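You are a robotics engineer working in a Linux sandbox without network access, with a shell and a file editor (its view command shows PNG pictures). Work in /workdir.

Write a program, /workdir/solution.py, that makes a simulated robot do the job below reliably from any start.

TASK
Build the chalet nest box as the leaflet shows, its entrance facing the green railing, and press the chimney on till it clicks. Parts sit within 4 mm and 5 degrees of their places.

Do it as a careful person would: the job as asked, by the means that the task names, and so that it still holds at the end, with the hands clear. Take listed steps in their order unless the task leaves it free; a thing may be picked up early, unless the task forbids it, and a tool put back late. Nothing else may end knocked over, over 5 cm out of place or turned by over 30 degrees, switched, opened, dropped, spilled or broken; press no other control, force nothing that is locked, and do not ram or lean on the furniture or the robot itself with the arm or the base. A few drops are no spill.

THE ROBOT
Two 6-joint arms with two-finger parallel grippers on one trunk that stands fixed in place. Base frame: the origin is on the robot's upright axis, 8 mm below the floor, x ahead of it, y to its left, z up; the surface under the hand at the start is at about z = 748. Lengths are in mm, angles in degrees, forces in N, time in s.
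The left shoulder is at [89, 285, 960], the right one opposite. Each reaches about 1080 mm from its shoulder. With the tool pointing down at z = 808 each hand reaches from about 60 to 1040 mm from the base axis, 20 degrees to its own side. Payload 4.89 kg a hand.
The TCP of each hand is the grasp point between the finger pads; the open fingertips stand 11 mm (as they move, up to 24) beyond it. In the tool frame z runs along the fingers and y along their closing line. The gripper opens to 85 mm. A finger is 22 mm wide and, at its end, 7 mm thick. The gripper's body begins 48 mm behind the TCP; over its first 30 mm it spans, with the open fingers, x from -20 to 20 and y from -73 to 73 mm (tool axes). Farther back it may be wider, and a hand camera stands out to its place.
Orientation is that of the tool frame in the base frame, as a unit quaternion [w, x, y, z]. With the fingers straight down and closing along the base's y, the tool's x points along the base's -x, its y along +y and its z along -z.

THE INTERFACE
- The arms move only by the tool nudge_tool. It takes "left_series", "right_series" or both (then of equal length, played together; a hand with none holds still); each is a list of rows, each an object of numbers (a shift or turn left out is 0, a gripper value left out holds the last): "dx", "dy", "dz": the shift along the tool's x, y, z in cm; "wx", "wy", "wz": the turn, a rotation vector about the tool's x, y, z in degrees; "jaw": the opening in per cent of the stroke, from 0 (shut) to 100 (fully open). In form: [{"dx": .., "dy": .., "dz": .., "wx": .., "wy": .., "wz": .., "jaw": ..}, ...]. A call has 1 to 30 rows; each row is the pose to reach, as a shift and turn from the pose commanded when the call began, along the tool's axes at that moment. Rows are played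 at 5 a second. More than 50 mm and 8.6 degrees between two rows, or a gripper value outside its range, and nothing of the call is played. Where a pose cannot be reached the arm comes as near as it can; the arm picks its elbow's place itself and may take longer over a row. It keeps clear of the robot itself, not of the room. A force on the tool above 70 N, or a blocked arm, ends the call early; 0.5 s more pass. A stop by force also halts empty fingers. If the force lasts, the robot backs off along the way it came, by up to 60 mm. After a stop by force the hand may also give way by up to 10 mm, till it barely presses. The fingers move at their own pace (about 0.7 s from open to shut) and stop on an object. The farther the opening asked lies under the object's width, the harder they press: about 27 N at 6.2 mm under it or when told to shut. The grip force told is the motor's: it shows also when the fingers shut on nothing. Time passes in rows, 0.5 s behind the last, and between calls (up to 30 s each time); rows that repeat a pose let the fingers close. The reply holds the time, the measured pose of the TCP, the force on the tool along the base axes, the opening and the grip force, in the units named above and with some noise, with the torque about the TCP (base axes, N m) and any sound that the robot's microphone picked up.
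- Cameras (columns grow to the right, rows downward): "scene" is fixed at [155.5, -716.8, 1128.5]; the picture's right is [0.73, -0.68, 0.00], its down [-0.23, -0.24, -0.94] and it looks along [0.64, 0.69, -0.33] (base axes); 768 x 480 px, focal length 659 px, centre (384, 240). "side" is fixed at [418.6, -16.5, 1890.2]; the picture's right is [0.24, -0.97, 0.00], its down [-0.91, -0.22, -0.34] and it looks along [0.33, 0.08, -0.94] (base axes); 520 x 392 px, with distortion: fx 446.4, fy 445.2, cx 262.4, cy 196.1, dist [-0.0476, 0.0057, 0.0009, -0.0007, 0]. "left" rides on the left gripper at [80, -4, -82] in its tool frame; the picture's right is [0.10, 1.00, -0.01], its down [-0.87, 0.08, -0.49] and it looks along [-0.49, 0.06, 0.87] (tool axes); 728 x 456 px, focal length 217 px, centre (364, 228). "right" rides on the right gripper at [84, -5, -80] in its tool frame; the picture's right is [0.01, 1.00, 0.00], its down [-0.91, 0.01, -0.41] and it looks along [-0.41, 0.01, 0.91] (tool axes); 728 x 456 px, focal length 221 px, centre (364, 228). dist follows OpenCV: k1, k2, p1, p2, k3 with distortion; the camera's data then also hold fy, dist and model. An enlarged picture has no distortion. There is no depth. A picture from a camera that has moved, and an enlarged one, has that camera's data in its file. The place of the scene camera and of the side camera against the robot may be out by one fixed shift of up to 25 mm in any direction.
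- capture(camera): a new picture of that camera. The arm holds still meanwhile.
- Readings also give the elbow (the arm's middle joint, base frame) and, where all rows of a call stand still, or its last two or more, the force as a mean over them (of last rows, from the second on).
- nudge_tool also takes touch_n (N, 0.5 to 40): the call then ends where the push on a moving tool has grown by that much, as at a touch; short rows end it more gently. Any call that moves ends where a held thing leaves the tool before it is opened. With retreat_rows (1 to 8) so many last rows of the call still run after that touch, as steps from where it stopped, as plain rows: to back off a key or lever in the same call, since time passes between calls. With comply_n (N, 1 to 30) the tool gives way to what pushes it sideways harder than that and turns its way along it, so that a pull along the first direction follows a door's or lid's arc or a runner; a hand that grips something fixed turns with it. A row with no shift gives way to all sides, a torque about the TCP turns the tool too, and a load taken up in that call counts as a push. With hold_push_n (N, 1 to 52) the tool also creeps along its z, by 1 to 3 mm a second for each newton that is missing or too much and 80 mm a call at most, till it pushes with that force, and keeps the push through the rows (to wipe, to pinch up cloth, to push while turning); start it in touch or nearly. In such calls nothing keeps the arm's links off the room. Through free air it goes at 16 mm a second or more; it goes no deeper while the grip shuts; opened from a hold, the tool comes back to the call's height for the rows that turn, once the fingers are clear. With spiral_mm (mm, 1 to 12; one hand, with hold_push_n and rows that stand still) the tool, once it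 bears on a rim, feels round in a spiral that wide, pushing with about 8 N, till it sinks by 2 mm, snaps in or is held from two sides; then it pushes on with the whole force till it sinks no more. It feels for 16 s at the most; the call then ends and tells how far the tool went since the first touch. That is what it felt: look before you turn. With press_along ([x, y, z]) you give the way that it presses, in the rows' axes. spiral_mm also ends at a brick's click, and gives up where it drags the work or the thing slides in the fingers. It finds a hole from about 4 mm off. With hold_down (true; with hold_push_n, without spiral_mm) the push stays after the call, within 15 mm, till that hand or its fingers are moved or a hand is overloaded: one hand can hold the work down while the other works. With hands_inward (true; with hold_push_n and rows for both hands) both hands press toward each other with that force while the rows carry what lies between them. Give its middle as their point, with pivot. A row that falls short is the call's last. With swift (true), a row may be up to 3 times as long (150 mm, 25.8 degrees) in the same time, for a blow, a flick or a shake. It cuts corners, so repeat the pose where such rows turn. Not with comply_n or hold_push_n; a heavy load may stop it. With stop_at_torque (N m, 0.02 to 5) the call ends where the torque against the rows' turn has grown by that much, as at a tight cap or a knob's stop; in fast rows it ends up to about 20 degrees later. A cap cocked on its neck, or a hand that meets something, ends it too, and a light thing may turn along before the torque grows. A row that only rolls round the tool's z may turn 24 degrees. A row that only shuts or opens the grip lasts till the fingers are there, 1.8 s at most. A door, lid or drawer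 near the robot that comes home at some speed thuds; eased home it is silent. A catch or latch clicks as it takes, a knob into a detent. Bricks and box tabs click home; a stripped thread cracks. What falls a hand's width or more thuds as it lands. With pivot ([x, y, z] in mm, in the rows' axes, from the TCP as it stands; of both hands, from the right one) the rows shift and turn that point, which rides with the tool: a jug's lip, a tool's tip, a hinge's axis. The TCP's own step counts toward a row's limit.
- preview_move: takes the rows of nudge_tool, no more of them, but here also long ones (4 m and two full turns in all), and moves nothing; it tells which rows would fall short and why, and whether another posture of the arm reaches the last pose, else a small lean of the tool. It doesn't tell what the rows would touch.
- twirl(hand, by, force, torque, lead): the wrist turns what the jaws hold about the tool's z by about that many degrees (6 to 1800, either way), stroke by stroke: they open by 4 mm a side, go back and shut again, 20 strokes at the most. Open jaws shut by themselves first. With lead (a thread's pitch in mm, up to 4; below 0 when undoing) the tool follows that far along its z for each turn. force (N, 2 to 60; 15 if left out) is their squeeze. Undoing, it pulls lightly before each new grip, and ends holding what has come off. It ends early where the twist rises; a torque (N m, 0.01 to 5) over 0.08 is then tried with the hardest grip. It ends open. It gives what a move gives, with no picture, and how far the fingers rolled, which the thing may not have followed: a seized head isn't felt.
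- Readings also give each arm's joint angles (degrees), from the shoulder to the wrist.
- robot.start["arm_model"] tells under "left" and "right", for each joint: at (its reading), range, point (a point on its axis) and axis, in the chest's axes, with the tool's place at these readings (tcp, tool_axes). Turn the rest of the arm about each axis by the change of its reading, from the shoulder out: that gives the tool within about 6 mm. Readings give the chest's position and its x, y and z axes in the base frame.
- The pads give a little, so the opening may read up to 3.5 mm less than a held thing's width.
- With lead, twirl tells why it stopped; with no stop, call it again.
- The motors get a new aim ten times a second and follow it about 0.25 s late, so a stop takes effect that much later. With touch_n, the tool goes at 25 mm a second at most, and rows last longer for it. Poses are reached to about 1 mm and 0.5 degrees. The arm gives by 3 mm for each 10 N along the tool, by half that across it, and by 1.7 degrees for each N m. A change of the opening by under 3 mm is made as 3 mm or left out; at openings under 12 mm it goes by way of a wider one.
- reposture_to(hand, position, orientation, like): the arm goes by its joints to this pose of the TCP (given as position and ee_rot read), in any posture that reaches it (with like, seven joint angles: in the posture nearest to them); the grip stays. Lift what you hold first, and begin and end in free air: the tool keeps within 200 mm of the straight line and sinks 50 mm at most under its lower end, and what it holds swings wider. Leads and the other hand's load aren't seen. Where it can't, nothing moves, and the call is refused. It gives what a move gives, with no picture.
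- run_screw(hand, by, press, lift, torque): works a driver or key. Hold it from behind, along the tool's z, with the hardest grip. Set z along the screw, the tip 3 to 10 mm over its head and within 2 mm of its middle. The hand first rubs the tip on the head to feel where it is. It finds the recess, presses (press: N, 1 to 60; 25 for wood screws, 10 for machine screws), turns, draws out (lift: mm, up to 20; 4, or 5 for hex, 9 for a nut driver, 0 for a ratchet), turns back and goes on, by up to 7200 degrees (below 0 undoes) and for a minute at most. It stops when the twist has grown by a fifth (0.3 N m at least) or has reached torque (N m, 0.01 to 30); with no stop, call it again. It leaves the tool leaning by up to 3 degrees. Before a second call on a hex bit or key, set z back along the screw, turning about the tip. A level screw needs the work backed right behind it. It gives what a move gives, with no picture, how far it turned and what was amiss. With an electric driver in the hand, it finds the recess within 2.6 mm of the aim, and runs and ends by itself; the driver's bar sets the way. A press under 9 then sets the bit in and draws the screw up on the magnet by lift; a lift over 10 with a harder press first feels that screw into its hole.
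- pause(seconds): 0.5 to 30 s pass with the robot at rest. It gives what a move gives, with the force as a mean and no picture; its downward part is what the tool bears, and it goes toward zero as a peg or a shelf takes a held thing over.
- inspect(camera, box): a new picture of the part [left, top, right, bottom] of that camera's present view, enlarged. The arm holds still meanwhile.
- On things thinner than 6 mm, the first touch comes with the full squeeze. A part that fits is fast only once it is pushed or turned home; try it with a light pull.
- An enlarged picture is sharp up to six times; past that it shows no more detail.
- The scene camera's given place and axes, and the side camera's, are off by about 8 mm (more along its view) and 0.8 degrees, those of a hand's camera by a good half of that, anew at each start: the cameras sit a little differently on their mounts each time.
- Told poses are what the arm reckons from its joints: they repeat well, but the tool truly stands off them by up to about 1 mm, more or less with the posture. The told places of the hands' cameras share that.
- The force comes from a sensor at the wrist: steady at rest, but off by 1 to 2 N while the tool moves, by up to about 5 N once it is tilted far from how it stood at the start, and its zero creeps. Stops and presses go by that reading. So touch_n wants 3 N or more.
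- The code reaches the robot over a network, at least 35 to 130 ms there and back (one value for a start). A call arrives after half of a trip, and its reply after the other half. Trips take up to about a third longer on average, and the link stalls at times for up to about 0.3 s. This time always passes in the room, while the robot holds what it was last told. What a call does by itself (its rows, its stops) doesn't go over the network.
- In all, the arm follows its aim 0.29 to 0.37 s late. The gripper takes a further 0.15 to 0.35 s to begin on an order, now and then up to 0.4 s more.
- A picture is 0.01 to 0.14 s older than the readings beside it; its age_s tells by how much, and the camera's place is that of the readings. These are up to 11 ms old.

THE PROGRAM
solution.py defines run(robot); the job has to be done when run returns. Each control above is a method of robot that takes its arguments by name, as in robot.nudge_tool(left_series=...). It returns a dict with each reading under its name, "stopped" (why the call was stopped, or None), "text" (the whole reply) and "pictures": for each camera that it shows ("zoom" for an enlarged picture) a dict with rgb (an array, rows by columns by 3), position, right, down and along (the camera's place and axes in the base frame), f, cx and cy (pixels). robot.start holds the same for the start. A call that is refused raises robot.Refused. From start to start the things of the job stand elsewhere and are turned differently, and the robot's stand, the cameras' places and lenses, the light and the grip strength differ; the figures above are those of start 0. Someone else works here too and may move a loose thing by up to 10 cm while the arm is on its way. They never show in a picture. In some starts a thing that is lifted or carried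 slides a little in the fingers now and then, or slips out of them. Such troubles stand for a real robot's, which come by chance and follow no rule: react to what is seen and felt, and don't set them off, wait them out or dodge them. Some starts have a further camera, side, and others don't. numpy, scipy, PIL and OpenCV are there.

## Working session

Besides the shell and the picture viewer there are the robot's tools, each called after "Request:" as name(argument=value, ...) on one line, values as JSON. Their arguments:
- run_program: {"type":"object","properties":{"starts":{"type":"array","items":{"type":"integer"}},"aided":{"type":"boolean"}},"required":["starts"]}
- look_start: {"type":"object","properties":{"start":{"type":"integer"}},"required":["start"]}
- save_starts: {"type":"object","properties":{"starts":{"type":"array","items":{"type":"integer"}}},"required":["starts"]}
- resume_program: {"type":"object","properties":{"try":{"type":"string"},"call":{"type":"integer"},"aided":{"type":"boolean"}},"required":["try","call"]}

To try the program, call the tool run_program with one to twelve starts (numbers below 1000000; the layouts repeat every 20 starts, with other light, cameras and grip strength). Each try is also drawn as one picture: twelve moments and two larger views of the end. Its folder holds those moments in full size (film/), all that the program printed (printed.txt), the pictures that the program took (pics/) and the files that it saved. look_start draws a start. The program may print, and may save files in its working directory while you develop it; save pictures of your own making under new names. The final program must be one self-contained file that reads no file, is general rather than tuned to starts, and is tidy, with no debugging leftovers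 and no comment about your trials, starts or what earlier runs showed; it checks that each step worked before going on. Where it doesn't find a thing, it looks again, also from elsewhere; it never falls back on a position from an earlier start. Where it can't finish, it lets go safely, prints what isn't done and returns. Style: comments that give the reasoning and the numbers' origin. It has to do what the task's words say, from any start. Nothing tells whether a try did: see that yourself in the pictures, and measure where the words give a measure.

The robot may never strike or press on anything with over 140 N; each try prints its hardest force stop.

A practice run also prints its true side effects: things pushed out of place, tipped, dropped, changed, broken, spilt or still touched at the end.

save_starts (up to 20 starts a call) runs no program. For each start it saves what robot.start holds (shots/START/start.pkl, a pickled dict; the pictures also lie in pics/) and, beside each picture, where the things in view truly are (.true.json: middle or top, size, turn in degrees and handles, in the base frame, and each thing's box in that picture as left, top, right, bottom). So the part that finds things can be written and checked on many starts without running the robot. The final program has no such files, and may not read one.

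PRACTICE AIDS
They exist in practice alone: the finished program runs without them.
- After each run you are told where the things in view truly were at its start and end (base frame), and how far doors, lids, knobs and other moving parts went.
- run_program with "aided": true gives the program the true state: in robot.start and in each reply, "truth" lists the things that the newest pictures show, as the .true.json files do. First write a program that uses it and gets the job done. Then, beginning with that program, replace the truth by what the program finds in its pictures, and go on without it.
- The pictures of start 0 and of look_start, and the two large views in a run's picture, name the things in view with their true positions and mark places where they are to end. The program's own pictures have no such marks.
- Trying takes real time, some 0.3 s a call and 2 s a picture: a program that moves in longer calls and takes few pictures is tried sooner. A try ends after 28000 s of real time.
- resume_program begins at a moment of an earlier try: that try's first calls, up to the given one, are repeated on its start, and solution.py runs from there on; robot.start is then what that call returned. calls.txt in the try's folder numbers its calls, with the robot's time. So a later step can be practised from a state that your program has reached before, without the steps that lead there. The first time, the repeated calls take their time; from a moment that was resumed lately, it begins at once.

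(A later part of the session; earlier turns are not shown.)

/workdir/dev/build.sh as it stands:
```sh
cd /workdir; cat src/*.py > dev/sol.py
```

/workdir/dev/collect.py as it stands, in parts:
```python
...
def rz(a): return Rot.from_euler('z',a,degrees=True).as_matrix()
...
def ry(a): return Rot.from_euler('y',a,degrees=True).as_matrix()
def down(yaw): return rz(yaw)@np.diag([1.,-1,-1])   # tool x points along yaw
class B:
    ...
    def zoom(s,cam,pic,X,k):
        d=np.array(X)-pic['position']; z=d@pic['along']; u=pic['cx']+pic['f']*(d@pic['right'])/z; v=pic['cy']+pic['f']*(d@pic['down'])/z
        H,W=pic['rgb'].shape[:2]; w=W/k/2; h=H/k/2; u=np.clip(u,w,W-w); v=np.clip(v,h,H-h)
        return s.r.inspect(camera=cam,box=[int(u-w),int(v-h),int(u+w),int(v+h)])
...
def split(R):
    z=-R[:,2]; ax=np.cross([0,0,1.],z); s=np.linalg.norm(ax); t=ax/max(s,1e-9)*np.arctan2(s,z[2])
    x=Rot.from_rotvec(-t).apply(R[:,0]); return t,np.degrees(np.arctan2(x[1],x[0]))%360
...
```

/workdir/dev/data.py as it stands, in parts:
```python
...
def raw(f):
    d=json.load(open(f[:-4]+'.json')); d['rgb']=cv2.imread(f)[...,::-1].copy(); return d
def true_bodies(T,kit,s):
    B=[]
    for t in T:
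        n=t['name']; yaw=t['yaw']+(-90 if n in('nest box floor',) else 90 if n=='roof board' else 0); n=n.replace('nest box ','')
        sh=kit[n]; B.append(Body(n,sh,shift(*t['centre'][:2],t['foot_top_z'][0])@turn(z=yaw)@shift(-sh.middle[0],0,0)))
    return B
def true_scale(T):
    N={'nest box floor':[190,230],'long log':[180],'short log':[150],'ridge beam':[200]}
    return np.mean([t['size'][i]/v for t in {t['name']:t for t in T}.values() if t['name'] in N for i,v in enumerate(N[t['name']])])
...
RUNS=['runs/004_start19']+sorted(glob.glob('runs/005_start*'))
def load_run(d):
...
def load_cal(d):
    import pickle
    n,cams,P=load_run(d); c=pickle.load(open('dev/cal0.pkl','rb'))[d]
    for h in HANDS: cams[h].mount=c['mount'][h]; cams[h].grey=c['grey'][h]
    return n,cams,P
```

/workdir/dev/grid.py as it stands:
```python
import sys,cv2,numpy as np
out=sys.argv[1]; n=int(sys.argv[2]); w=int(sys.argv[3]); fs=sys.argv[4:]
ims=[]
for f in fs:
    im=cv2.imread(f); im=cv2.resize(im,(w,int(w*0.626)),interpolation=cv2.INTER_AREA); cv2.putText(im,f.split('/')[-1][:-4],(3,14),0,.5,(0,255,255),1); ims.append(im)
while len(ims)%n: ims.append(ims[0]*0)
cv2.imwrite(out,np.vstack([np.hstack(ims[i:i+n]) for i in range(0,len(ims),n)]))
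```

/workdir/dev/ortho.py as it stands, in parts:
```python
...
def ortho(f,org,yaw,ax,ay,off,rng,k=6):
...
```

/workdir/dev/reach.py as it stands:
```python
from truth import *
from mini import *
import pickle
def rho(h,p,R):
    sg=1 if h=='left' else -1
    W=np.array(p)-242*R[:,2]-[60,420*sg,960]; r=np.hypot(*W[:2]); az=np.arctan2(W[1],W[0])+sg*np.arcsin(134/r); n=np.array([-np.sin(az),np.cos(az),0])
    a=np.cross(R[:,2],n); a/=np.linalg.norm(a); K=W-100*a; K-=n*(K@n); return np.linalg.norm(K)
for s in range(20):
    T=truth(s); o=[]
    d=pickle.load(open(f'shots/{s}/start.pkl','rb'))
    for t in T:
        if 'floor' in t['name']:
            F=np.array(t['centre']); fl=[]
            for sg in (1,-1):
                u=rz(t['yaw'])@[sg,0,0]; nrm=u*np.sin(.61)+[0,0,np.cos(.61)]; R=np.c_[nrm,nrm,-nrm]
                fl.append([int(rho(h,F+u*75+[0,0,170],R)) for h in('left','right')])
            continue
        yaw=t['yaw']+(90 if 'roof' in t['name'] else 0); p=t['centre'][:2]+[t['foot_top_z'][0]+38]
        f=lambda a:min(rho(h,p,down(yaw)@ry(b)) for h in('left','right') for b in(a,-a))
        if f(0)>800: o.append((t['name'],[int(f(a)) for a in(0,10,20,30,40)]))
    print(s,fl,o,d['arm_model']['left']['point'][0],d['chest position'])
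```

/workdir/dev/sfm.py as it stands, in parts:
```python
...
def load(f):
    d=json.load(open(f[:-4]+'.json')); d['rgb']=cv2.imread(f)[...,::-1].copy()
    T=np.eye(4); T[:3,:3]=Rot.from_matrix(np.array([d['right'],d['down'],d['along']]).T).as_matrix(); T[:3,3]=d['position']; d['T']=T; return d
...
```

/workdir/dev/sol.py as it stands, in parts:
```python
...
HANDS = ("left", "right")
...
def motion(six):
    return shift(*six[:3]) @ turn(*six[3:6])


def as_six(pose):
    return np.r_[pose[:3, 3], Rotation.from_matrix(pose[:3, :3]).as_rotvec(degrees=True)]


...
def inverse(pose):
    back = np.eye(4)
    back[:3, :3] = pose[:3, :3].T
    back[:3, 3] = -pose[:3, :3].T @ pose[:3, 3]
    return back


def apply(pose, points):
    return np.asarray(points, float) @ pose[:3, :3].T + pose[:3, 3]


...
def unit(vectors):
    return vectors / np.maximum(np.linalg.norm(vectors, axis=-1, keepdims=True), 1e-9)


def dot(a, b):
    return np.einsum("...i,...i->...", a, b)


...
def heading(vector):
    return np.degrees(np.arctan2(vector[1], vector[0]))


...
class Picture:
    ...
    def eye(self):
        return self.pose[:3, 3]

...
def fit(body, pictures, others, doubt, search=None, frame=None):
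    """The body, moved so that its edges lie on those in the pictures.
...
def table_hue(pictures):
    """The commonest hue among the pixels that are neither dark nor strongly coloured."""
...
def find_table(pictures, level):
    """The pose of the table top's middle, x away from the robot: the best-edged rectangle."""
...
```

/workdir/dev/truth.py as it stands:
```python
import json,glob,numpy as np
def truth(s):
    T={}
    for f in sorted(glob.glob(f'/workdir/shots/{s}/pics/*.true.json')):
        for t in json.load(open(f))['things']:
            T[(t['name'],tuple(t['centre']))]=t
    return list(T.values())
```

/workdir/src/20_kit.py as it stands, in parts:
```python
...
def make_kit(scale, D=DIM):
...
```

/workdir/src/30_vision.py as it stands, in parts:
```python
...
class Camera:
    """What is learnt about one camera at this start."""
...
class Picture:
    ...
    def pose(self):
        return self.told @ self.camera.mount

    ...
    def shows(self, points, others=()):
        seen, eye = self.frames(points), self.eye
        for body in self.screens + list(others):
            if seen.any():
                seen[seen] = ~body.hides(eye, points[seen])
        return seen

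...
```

View /workdir/v/a.png

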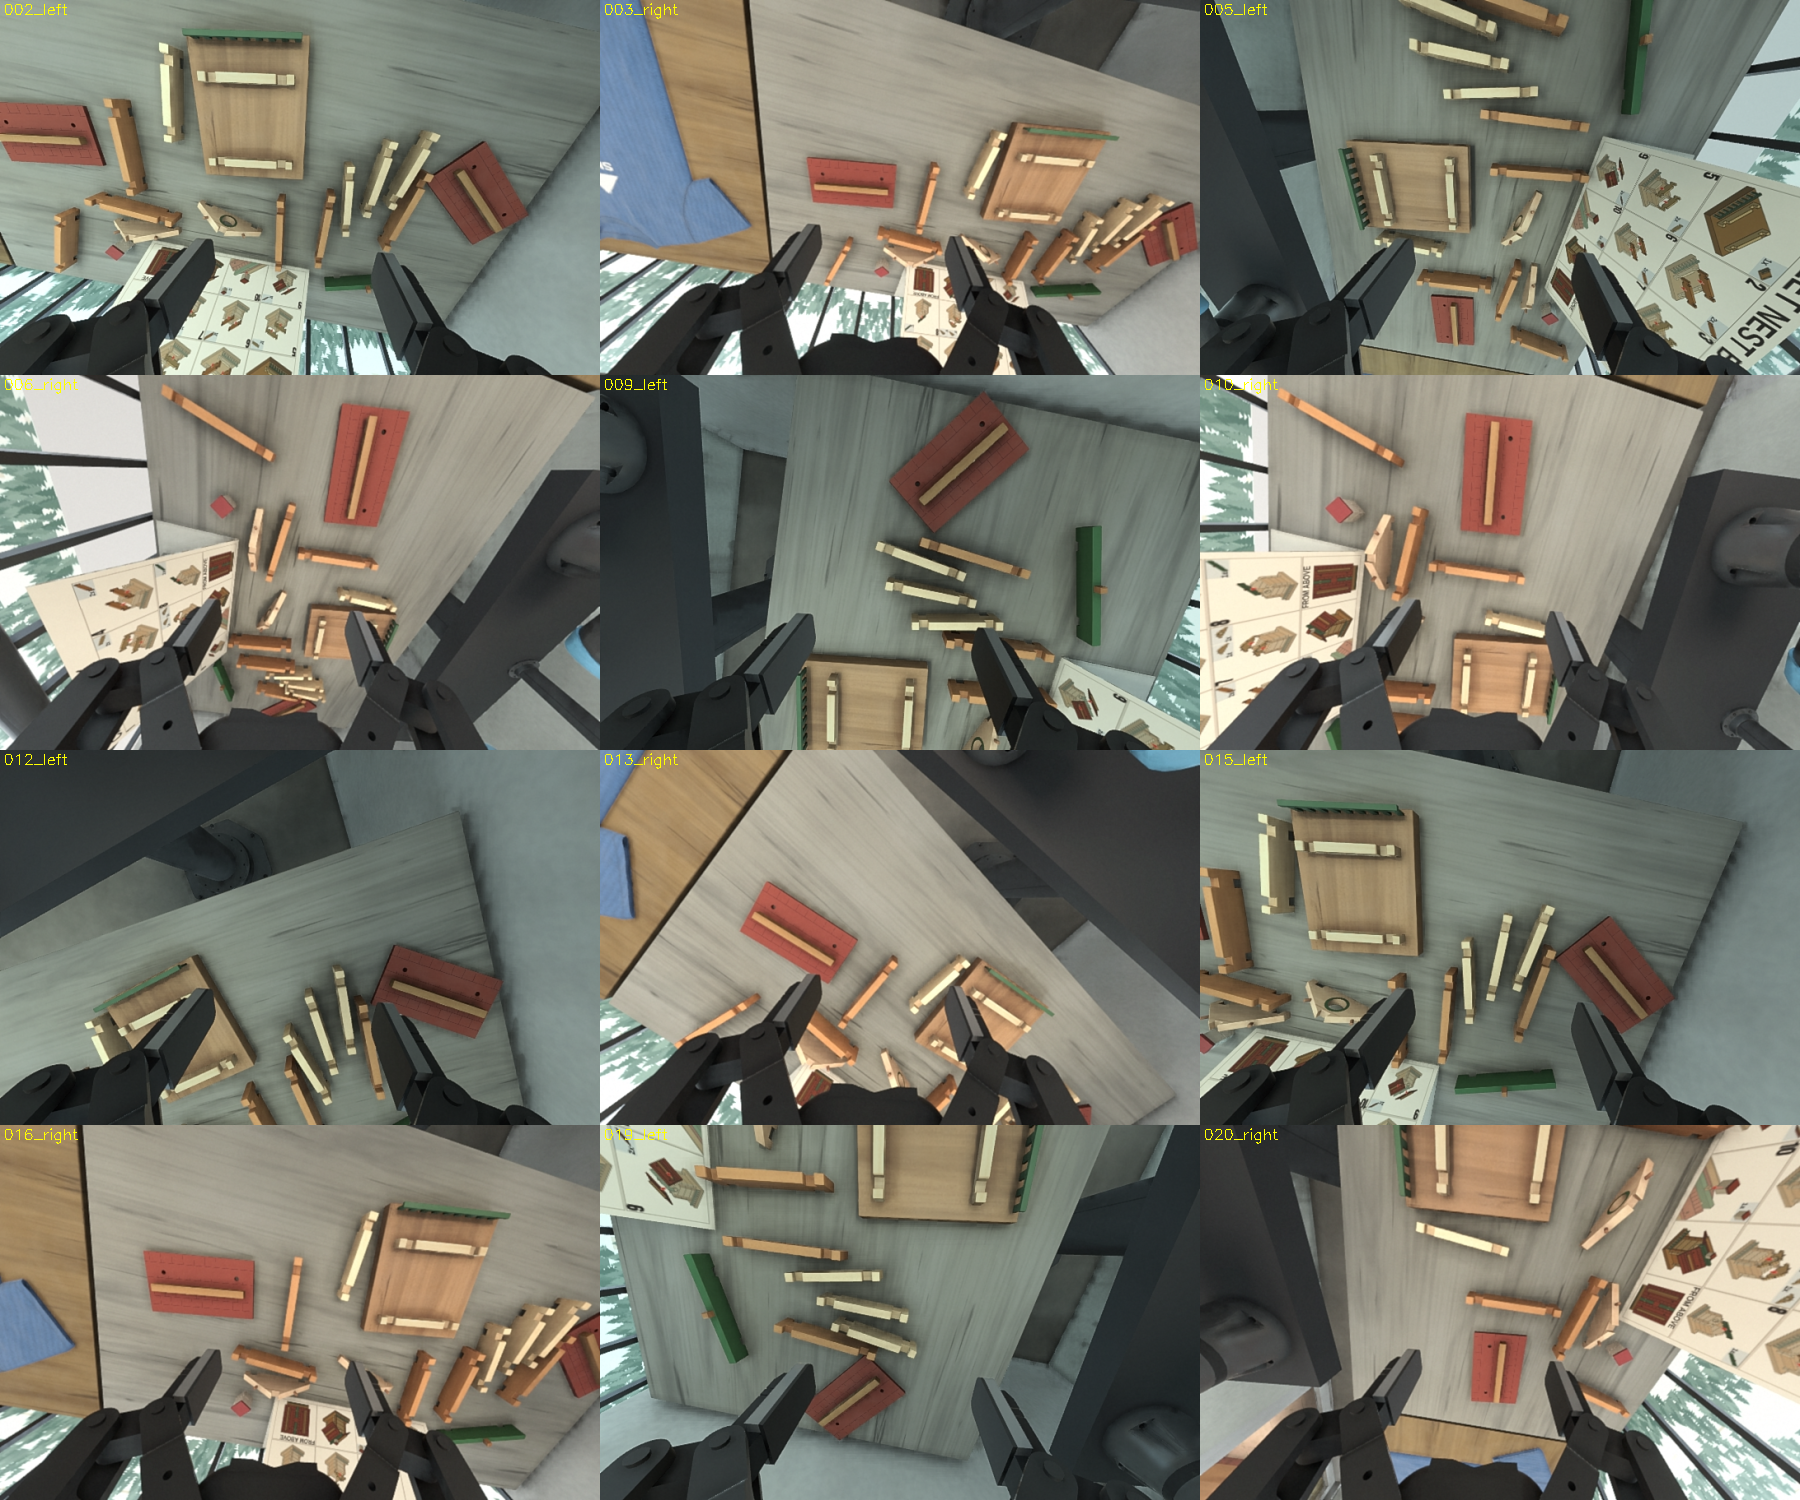

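```bash
cd /workdir && cat > dev/t_sift.py <<'E'
from data import *
import time,pickle
from scipy.optimize import least_squares
ref=pickle.load(open('dev/cal0.pkl','rb'))
def feats(p):
    g=cv2.cvtColor(np.clip(p.rgb,0,255).astype(np.uint8),cv2.COLOR_RGB2GRAY)
    k,d=cv2.SIFT_create(1200,contrastThreshold=0.012,enable_precise_upscale=True).detectAndCompute(g,None)
    uv=np.array([a.pt for a in k]); r=unit(np.c_[(uv-p.centre)/p.focal,np.ones(len(uv))])
    ok=p.shows(apply(p.pose,r*300))
    d=np.sqrt(d/d.sum(1,keepdims=True))
    return r[ok],d[ok]
for d in RUNS[int(sys.argv[1])::int(sys.argv[2])]:
    n,cams,P=load_run(d); t0=time.time(); P=P[:14]; F=[feats(p) for p in P]; M=[]
    for i in range(len(P)):
        for j in range(i):
            S=F[i][1]@F[j][1].T; b=S.argmax(1); top=np.partition(S,-2,1)[:,-2:]; ok=((1-top[:,1])<0.55*(1-top[:,0]))&(S.argmax(0)[b]==np.arange(len(b)))
            M.append((np.full(ok.sum(),i),np.full(ok.sum(),j),F[i][0][ok],F[j][0][b[ok]]))
    I,J,A,B=map(np.concatenate,zip(*M)); t1=time.time()
    def res(v):
        for k,h in enumerate(HANDS): cams[h].mount=motion(v[6*k:])
        T=np.array([p.pose for p in P]); a=np.einsum('nij,nj->ni',T[I,:3,:3],A); b=np.einsum('nij,nj->ni',T[J,:3,:3],B); t=unit(T[I,:3,3]-T[J,:3,3])
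        na,nb=np.cross(t,a),np.cross(t,b)
        return 220*dot(na,b)/np.sqrt(dot(na,na)+dot(nb,nb))
    v=np.zeros(12); doubt=np.tile([5,5,7,.5,.5,.5],2)
    for tol in (6,4,3,2,1.5,1,.7,.5,.4,.4,.4):
        Jm=np.array([(res(v+e*.01)-res(v-e*.01))/.02 for e in np.eye(12)]); r=res(v); w=1/tol**2/(1+(r/tol)**2)**2
        v=v-np.linalg.solve((Jm*w)@Jm.T+np.diag(doubt**-2.),(Jm*w)@r+v/doubt**2)
    r=res(v)
    print(n,len(r),(abs(r)<.5).sum(),[as_six(inverse(ref[d]['mount'][h])@c.mount).round(1).tolist() for h,c in cams.items()],'%.1f %.1f'%(t1-t0,time.time()-t1),flush=True)
E
export OMP_NUM_THREADS=1; sh dev/build.sh; python dev/t_sift.py 0 2 & python dev/t_sift.py 1 2; wait
```

```text
19 2685 1119 [[-0.3, -0.3, -0.3, -0.1, 0.0, -0.1], [-0.8, 1.9, -0.1, 0.2, 0.0, -0.1]] 1.5 0.1
0 2676 1188 [[-0.2, 1.1, -0.2, 0.1, -0.0, -0.0], [-0.2, 0.7, 0.0, 0.0, -0.0, -0.0]] 1.6 0.1
1 3892 2019 [[0.3, 1.0, 2.1, 0.2, -0.0, -0.1], [0.4, 0.8, 0.6, 0.1, -0.0, -0.0]] 1.4 0.2
2 3180 1531 [[-0.6, 0.5, -0.2, 0.0, 0.1, -0.0], [-0.0, -0.2, -0.2, -0.1, 0.1, -0.1]] 1.3 0.1
28 2896 1265 [[-0.1, 0.4, -0.5, 0.1, 0.0, 0.1], [-0.2, -0.1, -0.4, 0.0, 0.1, -0.0]] 1.4 0.1
29 3191 1359 [[-0.6, 0.5, -1.4, 0.0, 0.1, 0.0], [-0.8, 1.5, 0.8, 0.1, -0.0, 0.0]] 1.4 0.1
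3 3557 1857 [[-0.3, 0.8, -0.5, 0.1, 0.1, -0.1], [0.1, -0.1, -0.2, 0.0, 0.0, 0.0]] 1.3 0.2
30 2800 1142 [[-0.1, 0.1, -0.7, -0.0, 0.1, 0.0], [0.3, 0.8, -0.8, 0.0, 0.0, 0.0]] 1.3 0.1
4 3408 1738 [[0.1, 0.1, 1.0, -0.0, -0.1, 0.0], [-1.0, 1.9, 1.1, 0.3, -0.1, -0.0]] 1.3 0.2
31 3653 1740 [[0.1, -0.0, -0.6, -0.0, -0.0, 0.0], [0.2, 0.2, 0.0, -0.0, 0.0, 0.0]] 1.4 0.2
6 2520 984 [[-0.4, 0.3, 0.1, 0.0, 0.0, 0.1], [-0.5, 0.5, 0.4, 0.0, 0.1, 0.0]] 1.3 0.1
5 2723 1284 [[-0.4, -0.0, -1.0, -0.0, 0.1, 0.0], [-0.2, 0.5, -0.8, 0.0, 0.0, 0.0]] 1.4 0.1
7 3425 1707 [[-0.1, 0.1, -1.8, 0.0, -0.0, -0.0], [0.3, 0.4, -1.5, 0.0, -0.0, -0.0]] 0.9 0.2
```

```bash
cd /workdir && cat > dev/t_tab.py <<'E'
from data import *
import time,pickle
for d in RUNS[int(sys.argv[1])::int(sys.argv[2])]:
    n,cams,P=load_run(d); T=truth(n%20); z=T[0]['foot_top_z'][0]; t0=time.time()
    a=find_table(P[:2],742);b=find_table(P[:4],742); t1=time.time()
    n,cams,P=load_cal(d); c=find_table(P[:14],z)
    pts=apply(inverse(c),[t['centre'] for t in T]); fl=apply(inverse(c),[t['centre'] for t in T if 'floor' in t['name']])[0]
    print(n,[as_six(x)[[0,1,5]].round().tolist() for x in(a,b,c)],pts.min(0)[:2].round(),pts.max(0)[:2].round(),fl[:2].round(),'%.1f'%(t1-t0),flush=True)
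E
export OMP_NUM_THREADS=1; python dev/t_tab.py 0 2 & python dev/t_tab.py 1 2; wait
```

```text
0 [[790.0, 47.0, -13.0], [790.0, 47.0, -13.0], [799.0, 39.0, -13.0]] [-157. -428.] [152. 517.] [-87.  -3.] 5.2
19 [[701.0, -84.0, -3.0], [693.0, -82.0, -2.0], [695.0, -78.0, -2.0]] [-103. -416.] [276. 501.] [-75. -10.] 5.3
2 [[763.0, 53.0, -14.0], [763.0, 53.0, -14.0], [767.0, 52.0, -14.0]] [-169. -455.] [239. 498.] [-33.   0.] 5.1
1 [[594.0, 42.0, 1.0], [606.0, 42.0, 2.0], [600.0, 46.0, 1.0]] [-120. -458.] [207. 504.] [ 14. -17.] 5.0
29 [[580.0, 54.0, 17.0], [748.0, 95.0, 13.0], [753.0, 92.0, 13.0]] [-165. -447.] [171. 509.] [52. -3.] 5.1
28 [[792.0, -65.0, 14.0], [792.0, -67.0, 14.0], [746.0, 121.0, 14.0]] [-146. -454.] [218. 509.] [78. 19.] 5.0
30 [[753.0, 56.0, -5.0], [756.0, 53.0, -6.0], [763.0, 57.0, -6.0]] [-162. -504.] [202. 560.] [-17.  12.] 4.9
3 [[707.0, 116.0, 18.0], [706.0, 115.0, 18.0], [724.0, 114.0, 14.0]] [-131. -406.] [184. 520.] [21. -1.] 5.0
4 [[937.0, -4.0, -4.0], [663.0, 13.0, -4.0], [663.0, 12.0, -4.0]] [-166. -446.] [169. 469.] [-70.   4.] 5.0
31 [[695.0, 47.0, 11.0], [693.0, 51.0, 7.0], [701.0, 50.0, 9.0]] [-162. -438.] [292. 494.] [ 31. -14.] 5.1
6 [[642.0, -278.0, -8.0], [644.0, -278.0, -8.0], [663.0, -91.0, -8.0]] [-165. -423.] [242. 520.] [-165.   19.] 4.8
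5 [[749.0, 63.0, -14.0], [756.0, 67.0, -12.0], [757.0, 71.0, -13.0]] [-165. -487.] [173. 500.] [11.  1.] 4.8
7 [[432.0, 108.0, 0.0], [648.0, 108.0, 0.0], [659.0, 104.0, -2.0]] [-121. -487.] [216. 521.] [14. 24.] 4.4
```

```bash
cd /workdir && cat > dev/reach2.py <<'E'
exec(open('/workdir/dev/reach.py').read().split('for s in')[0])
for s in range(20):
    T=truth(s); o=[]
    for t in T:
        if 'floor' in t['name']: continue
        yaw=t['yaw']+(90 if 'roof' in t['name'] else 0); p=np.array(t['centre'][:2]+[t['foot_top_z'][0]+(16 if 'roof' in t['name'] else 28)])
        f=lambda a,off=0:min(rho(h,p+rz(yaw)@[x,0,0]-14*(down(yaw)@ry(b))[:,2],down(yaw)@ry(b)) for h in('left','right') for b in(a,-a) for x in(off,-off))
        if f(0)>795: o.append((t['name'],p[:2].tolist(),round(yaw),[int(f(a)) for a in(0,15,30,45,55)],int(f(45,30))))
    if o: print(s,*o,sep='\n  ')
d=pickle.load(open(f'shots/0/start.pkl','rb')); print(d['arm_model'])
E
python dev/reach2.py
```

```text
0
  ('long log', [898.0, 6.0], -108, [828, 786, 747, 721, 714], 702)
  ('long log', [958.0, 197.0], -91, [818, 805, 796, 792, 794], 792)
  ('long log', [1037.0, 402.0], 165, [870, 806, 754, 720, 711], 690)
2
  ('short log', [1069.0, 270.0], -157, [913, 858, 814, 789, 784], 765)
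  ('roof board', [1016.0, 502.0], -38, [851, 803, 764, 738, 732], 718)
3
  ('long log', [900.0, -43.0], -63, [814, 798, 752, 722, 715], 698)
5
  ('short log', [987.0, 305.0], -108, [826, 815, 809, 808, 811], 808)
8
  ('short log', [903.0, -61.0], 101, [809, 797, 785, 760, 753], 744)
  ('short log', [956.0, -98.0], 99, [845, 834, 828, 826, 822], 813)
  ('long log', [1065.0, -266.0], 70, [910, 879, 853, 835, 829], 825)
9
  ('long log', [978.0, -127.0], -61, [857, 845, 838, 828, 820], 802)
10
  ('ridge beam', [995.0, 331.0], 110, [832, 804, 782, 767, 762], 759)
11
  ('long log', [1033.0, -180.0], 16, [895, 830, 777, 742, 733], 712)
12
  ('short log', [952.0, -265.0], 106, [797, 792, 791, 794, 799], 792)
15
  ('short log', [1032.0, 366.0], 64, [866, 842, 824, 815, 816], 808)
{'left': {'at': [-12.31, 14.48, 0.0, 86.11, 100.62, 89.99, -12.31], 'range': [[-170.0, 170.0], [-95.0, 112.0], [0.0, 0.0], [2.0, 164.0], [-66.0, 273.0], [-170.0, 170.0], [-175.0, 175.0]], 'point': [[60.0, 420.0, 0.0], [89.4, 285.2, 0.0], [89.4, 285.2, 0.0], [165.3, 435.8, 411.5], [541.8, 518.0, 339.5], [568.8, 393.9, 339.5], [666.6, 415.2, 239.6]], 'axis': [[0.0, 0.0, -1.0], [-0.2132, 0.977, 0.0], [0.0, 0.0, 0.0], [-0.2132, 0.977, 0.0], [0.2132, -0.977, 0.0], [0.977, 0.2132, 0.0006], [-0.0006, 0.0001, 1.0]], 'slides': [False, False, False, False, False, False, False], 'tcp': [666.7, 415.2, 97.5], 'tool_axes': [[-1.0, 0.0, -0.0006], [0.0, 1.0, -0.0001], [0.0006, -0.0001, -1.0]]}, 'right': {'at': [14.88, 8.56, 0.0, 101.63, 110.17, 90.01, 14.86], 'range': [[-170.0, 170.0], [-95.0, 112.0], [0.0, 0.0], [2.0, 164.0], [-66.0, 273.0], [-170.0, 170.0], [-175.0, 175.0]], 'point': [[60.0, -420.0, 0.0], [24.6, -286.6, 0.0], [24.6, -286.6, 0.0], [119.3, -397.0, 420.3], [474.9, -302.5, 285.0], [442.3, -179.8, 285.0],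 [538.9, -154.1, 185.0]], 'axis': [[0.0, 0.0, 1.0], [-0.2568, 0.9665, 0.0], [0.0, 0.0, 0.0], [-0.2568, 0.9665, 0.0], [0.2568, -0.9665, 0.0], [-0.9665, -0.2568, 0.0002], [-0.0002, -0.0003, -1.0]], 'slides': [False, False, False, False, False, False, False], 'tcp': [538.9, -154.1, 43.0], 'tool_axes': [[-1.0, -0.0004, 0.0002], [-0.0004, 1.0, -0.0003], [-0.0002, -0.0003, -1.0]]}}
```

```bash
cd /workdir && python - <<'E'
import sys; sys.path.insert(0,'dev')
from data import *
for s in range(20):
    T=truth(s); F=[t for t in T if 'floor' in t['name']][0]; d=json.load(open(f'shots/{s}/pics/000_scene.json')); v=np.array(d['position'])-F['centre']
    print(s,np.round(d['position']),'dist %d az %d el %d f %d'%(np.linalg.norm(v),heading(v),np.degrees(np.arcsin(unit(v)[2])),d['f']),'floor',F['centre'][:2],round(F['yaw']-90),d.get('dist'))
E
python dev/grid.py v/a.png 4 450 shots/{1,2,3,5,6,8,9,10,11,14,15,19}/pics/000_scene.png
```

```text
0 [ 156. -717. 1128.] dist 1016 az -125 el 20 f 659 floor [713.0, 55.0] -203 None
1 [ 139. -787. 1285.] dist 1081 az -120 el 29 f 541 floor [614.0, 29.0] -177 None
2 [ 240. -786. 1120.] dist 1041 az -120 el 19 f 659 floor [735.0, 60.0] -184 None
3 [  26. -946. 1310.] dist 1392 az -124 el 22 f 659 floor [745.0, 118.0] -164 None
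4 [ 243. -937. 1065.] dist 1062 az -110 el 16 f 641 floor [594.0, 20.0] 80 None
5 [ 247. -853. 1150.] dist 1127 az -119 el 19 f 637 floor [768.0, 69.0] -193 None
6 [ -176. -1053.  1495.] dist 1409 az -123 el 30 f 659 floor [502.0, -48.0] -179 None
7 [-129. -974. 1385.] dist 1497 az -126 el 24 f 659 floor [674.0, 128.0] -188 None
8 [  221. -1161.  1300.] dist 1540 az -114 el 19 f 659 floor [817.0, 159.0] -246 None
9 [ 385. -863. 1149.] dist 1116 az -113 el 19 f 620 floor [804.0, 100.0] -155 None
10 [ 360. -921. 1209.] dist 1152 az -111 el 22 f 659 floor [747.0, 70.0] -91 None
11 [ 239. -719. 1276.] dist 1038 az -123 el 29 f 544 floor [734.0, 41.0] -83 None
12 [ 335. -935. 1121.] dist 1047 az -106 el 20 f 659 floor [617.0, 7.0] -149 None
13 [ 261. -883. 1236.] dist 1117 az -110 el 25 f 659 floor [615.0, 64.0] -178 None
14 [ 226. -844. 1159.] dist 1072 az -122 el 21 f 599 floor [765.0, -1.0] -262 None
15 [-140. -893. 1175.] dist 1385 az -132 el 17 f 659 floor [750.0, 88.0] -191 None
16 [ 272. -931. 1251.] dist 1115 az -114 el 25 f 659 floor [695.0, -21.0] -193 None
17 [ 436. -872. 1305.] dist 1081 az -110 el 30 f 557 floor [762.0, 1.0] -175 None
18 [ 297. -782. 1296.] dist 1083 az -106 el 29 f 575 floor [566.0, 119.0] -257 None
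19 [ 352. -967. 1151.] dist 997 az -106 el 22 f 616 floor [620.0, -85.0] -269 None
```

View /workdir/v/a.png

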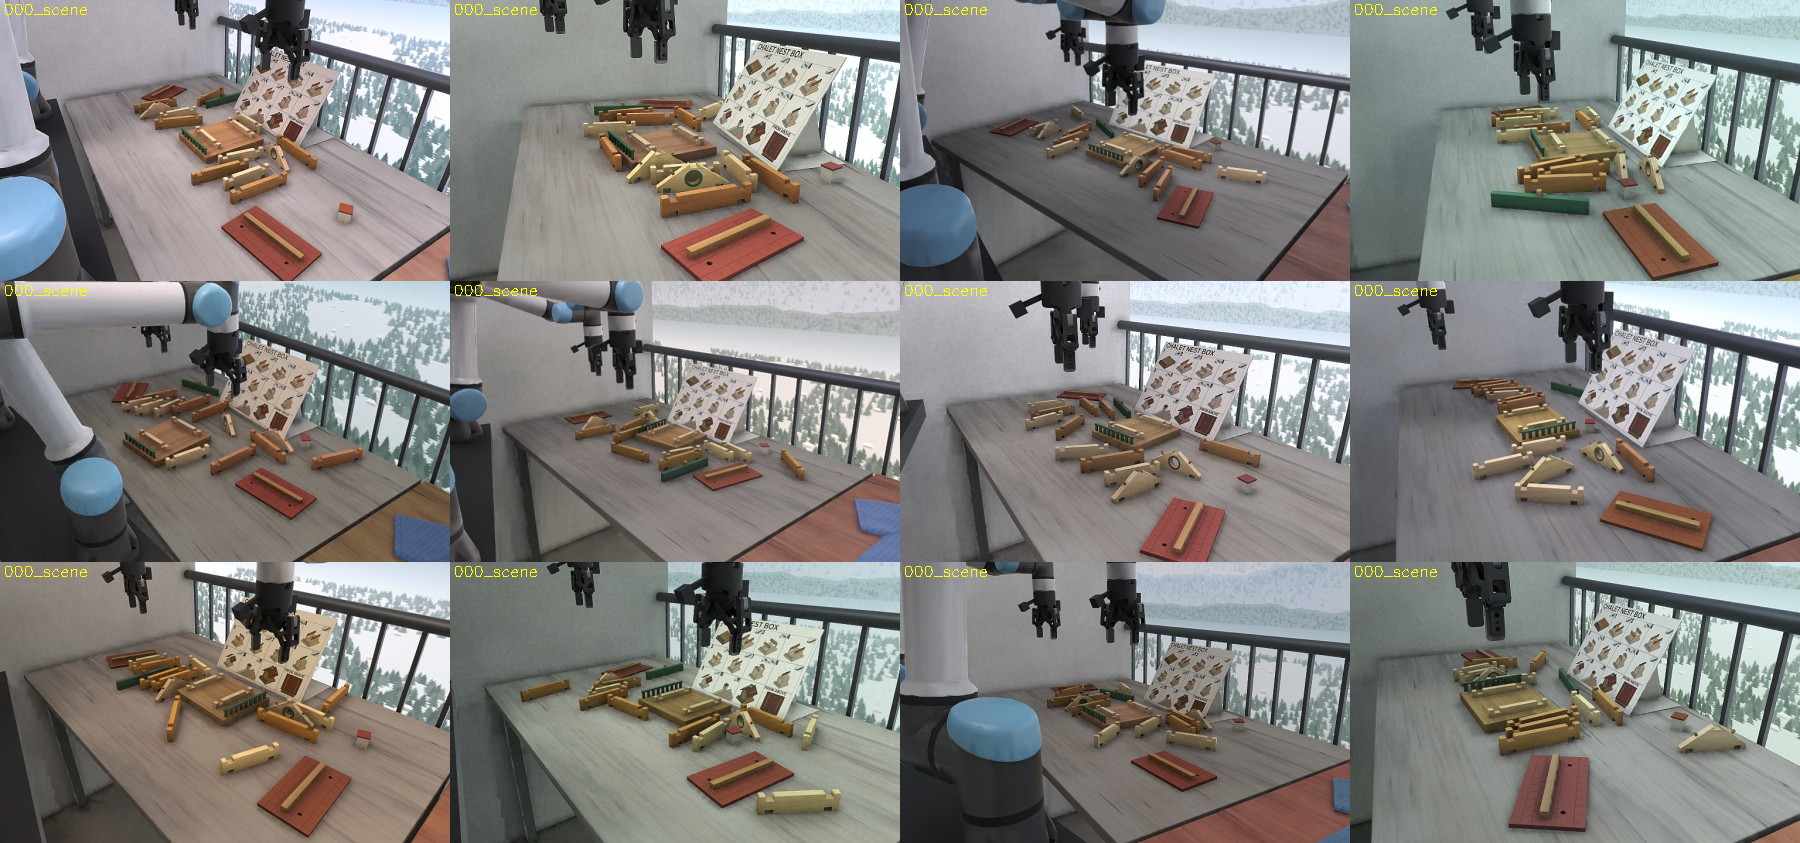

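```bash
cd /workdir && cat dev/ortho.py dev/o2.py; python dev/grid.py v/a.png 4 450 runs/003_start0/pics/*zoom.png
```

```text
from sfm import *
v=np.load('dev/c0.npy'); S=0.982
def ortho(f,org,yaw,ax,ay,off,rng,k=6):
    p=load(f'runs/003_start0/pics/{f}_zoom.png'); T=p['T']@X(v); R=Rot.from_euler('z',yaw,degrees=True).as_matrix()
    a=np.arange(rng[0]*k,rng[1]*k)/k; b=np.arange(rng[3]*k,rng[2]*k,-1)/k; A,B=np.meshgrid(a,b)
    W=((A[...,None]*np.array(ax)+B[...,None]*np.array(ay)+off)*S)@R.T+org; c=(W-T[:3,3])@T[:3,:3]
    im=cv2.remap(p['rgb'][...,::-1].copy(),(p['cx']-.5+p['f']*c[...,0]/c[...,2]).astype('f'),(p['cy']-.5+p['f']*c[...,1]/c[...,2]).astype('f'),cv2.INTER_CUBIC)
    o=im.copy()
    for i,x in enumerate(a):
        if x%10==0: o[:,i]=(255,255,0); cv2.putText(im,'%d'%x,(i+1,10),0,.35,(0,255,255))
    for i,x in enumerate(b):
        if x%10==0: o[i]=(255,255,0); cv2.putText(im,'%d'%x,(0,i-1),0,.35,(0,255,255))
    return cv2.addWeighted(im,.7,o,.3,0)
if __name__=='__main__':
  x,y,z=np.eye(3)
  L=[ortho('025',[826,-201,748],-111,x,z,-7*y,[-105,105,-5,65],7),ortho('039',[849,-332,748],0,x,z,-7*y,[-105,105,-5,55],7),ortho('045',[609,-357,748],-121,y,x,8*z,[-105,105,-62,62],7)]
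  cv2.imwrite('v/a.jpg',np.vstack(L))
from ortho import *
import ortho as O
x,y,z=np.eye(3)
A=ortho('004',[713,55,748],-113,x,y,22*z,[-105,105,-125,125],3)
B=ortho('004',[713,55,748],-113,x,y,42*z,[-105,105,-125,125],3)
C=ortho('014',[713,55,748],-113,x,y,52*z,[-105,105,-125,125],3)
D=ortho('014',[713,55,748],-113,y,z,95*x,[-126,126,-5,45],5)
O.v=np.zeros(6); O.S=1
E=ortho('063',[600,-129,900],-115,y,z,0*x,[-105,105,-50,200],3)
D=np.vstack([D,ortho('007',[713,55,748],-113,x,z,-113*y,[-126,126,10,60],5),np.zeros_like(D)])
cv2.imwrite('v/a.jpg',np.vstack([np.hstack([A,B,C]),np.hstack([D,E])]))
```

View /workdir/v/a.png

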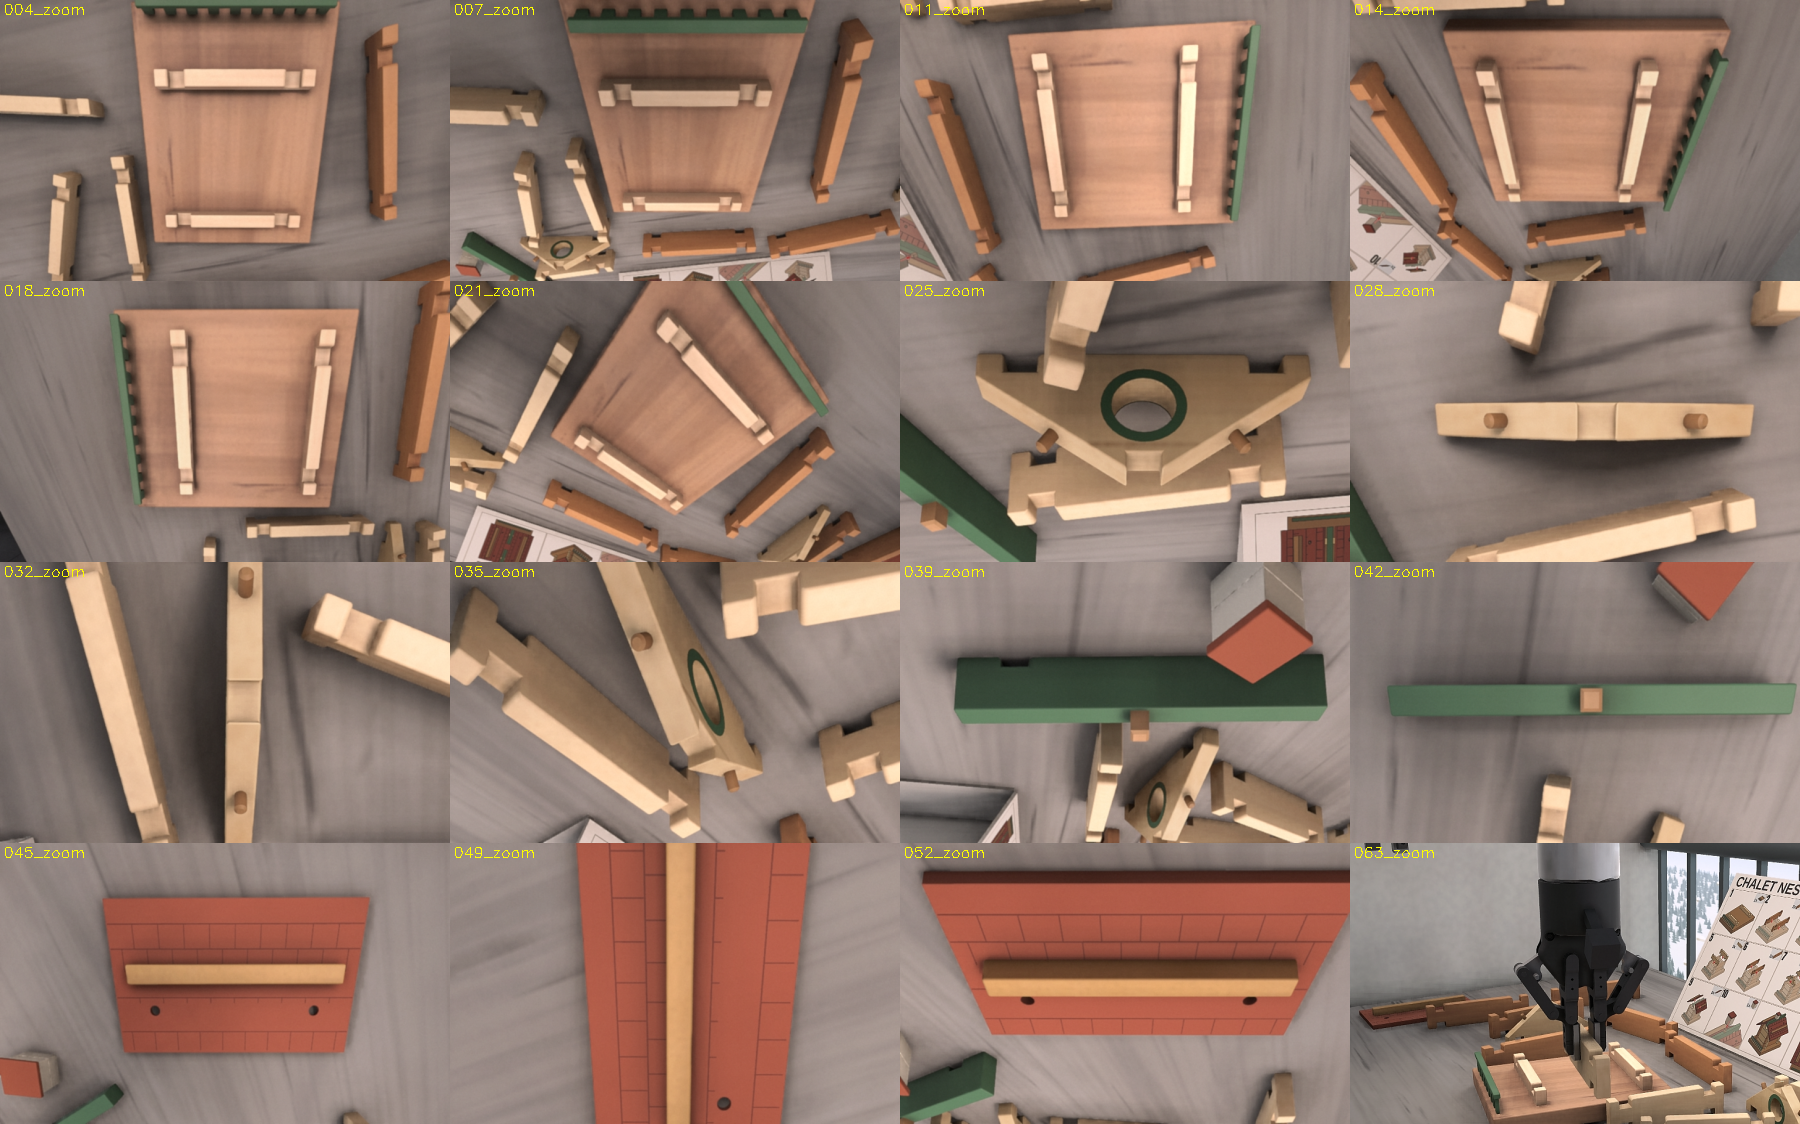

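```bash
cd /workdir && cat > dev/o3.py <<'E'
from data import *
import ortho as O
x,y,z=np.eye(3)
cam=Camera(); cam.mount=motion(np.load('dev/c0.npy')); P={os.path.basename(f)[:3]:Picture(raw(f),cam,True) for f in sorted(glob.glob('runs/003_start0/pics/*zoom.png'))[:-1]}
cam.grey[True]=table_hue(list(P.values())); T=truth(0); s=true_scale(T); kit=make_kit(s); B=true_bodies(T,kit,s); O.S=s
g=[b for b in B if b.kind=='entrance gable'][0]; oth=[b for b in B if b is not g]
g2=fit(g,[P[k] for k in('025','028','032','035','039')],oth,np.array([5,5,5,.01,.01,5]),(3,3,0,0,0,2)); print(as_six(g.pose),as_six(g2.pose),s)
A=O.ortho('025',g2.pose[:3,3],heading(g2.pose[:3,0]),x,z,0*y,[-80,80,15,65],11)
A2=O.ortho('028',g2.pose[:3,3],heading(g2.pose[:3,0]),x,y,46*z,[-80,80,-10,10],11)
A3=O.ortho('028',g2.pose[:3,3],heading(g2.pose[:3,0]),x,y,38*z,[-80,80,-10,10],11)
cv2.imwrite('v/a.jpg',np.vstack([A,A2,A3]))
E
python dev/o3.py
```

```text
[ 826. -201.  748.   -0.   -0. -111.] [ 8.26668365e+02 -2.01010869e+02  7.48221644e+02 -3.38421334e-06
 -1.37308359e-03 -1.11325907e+02] 0.9820305110602593
```

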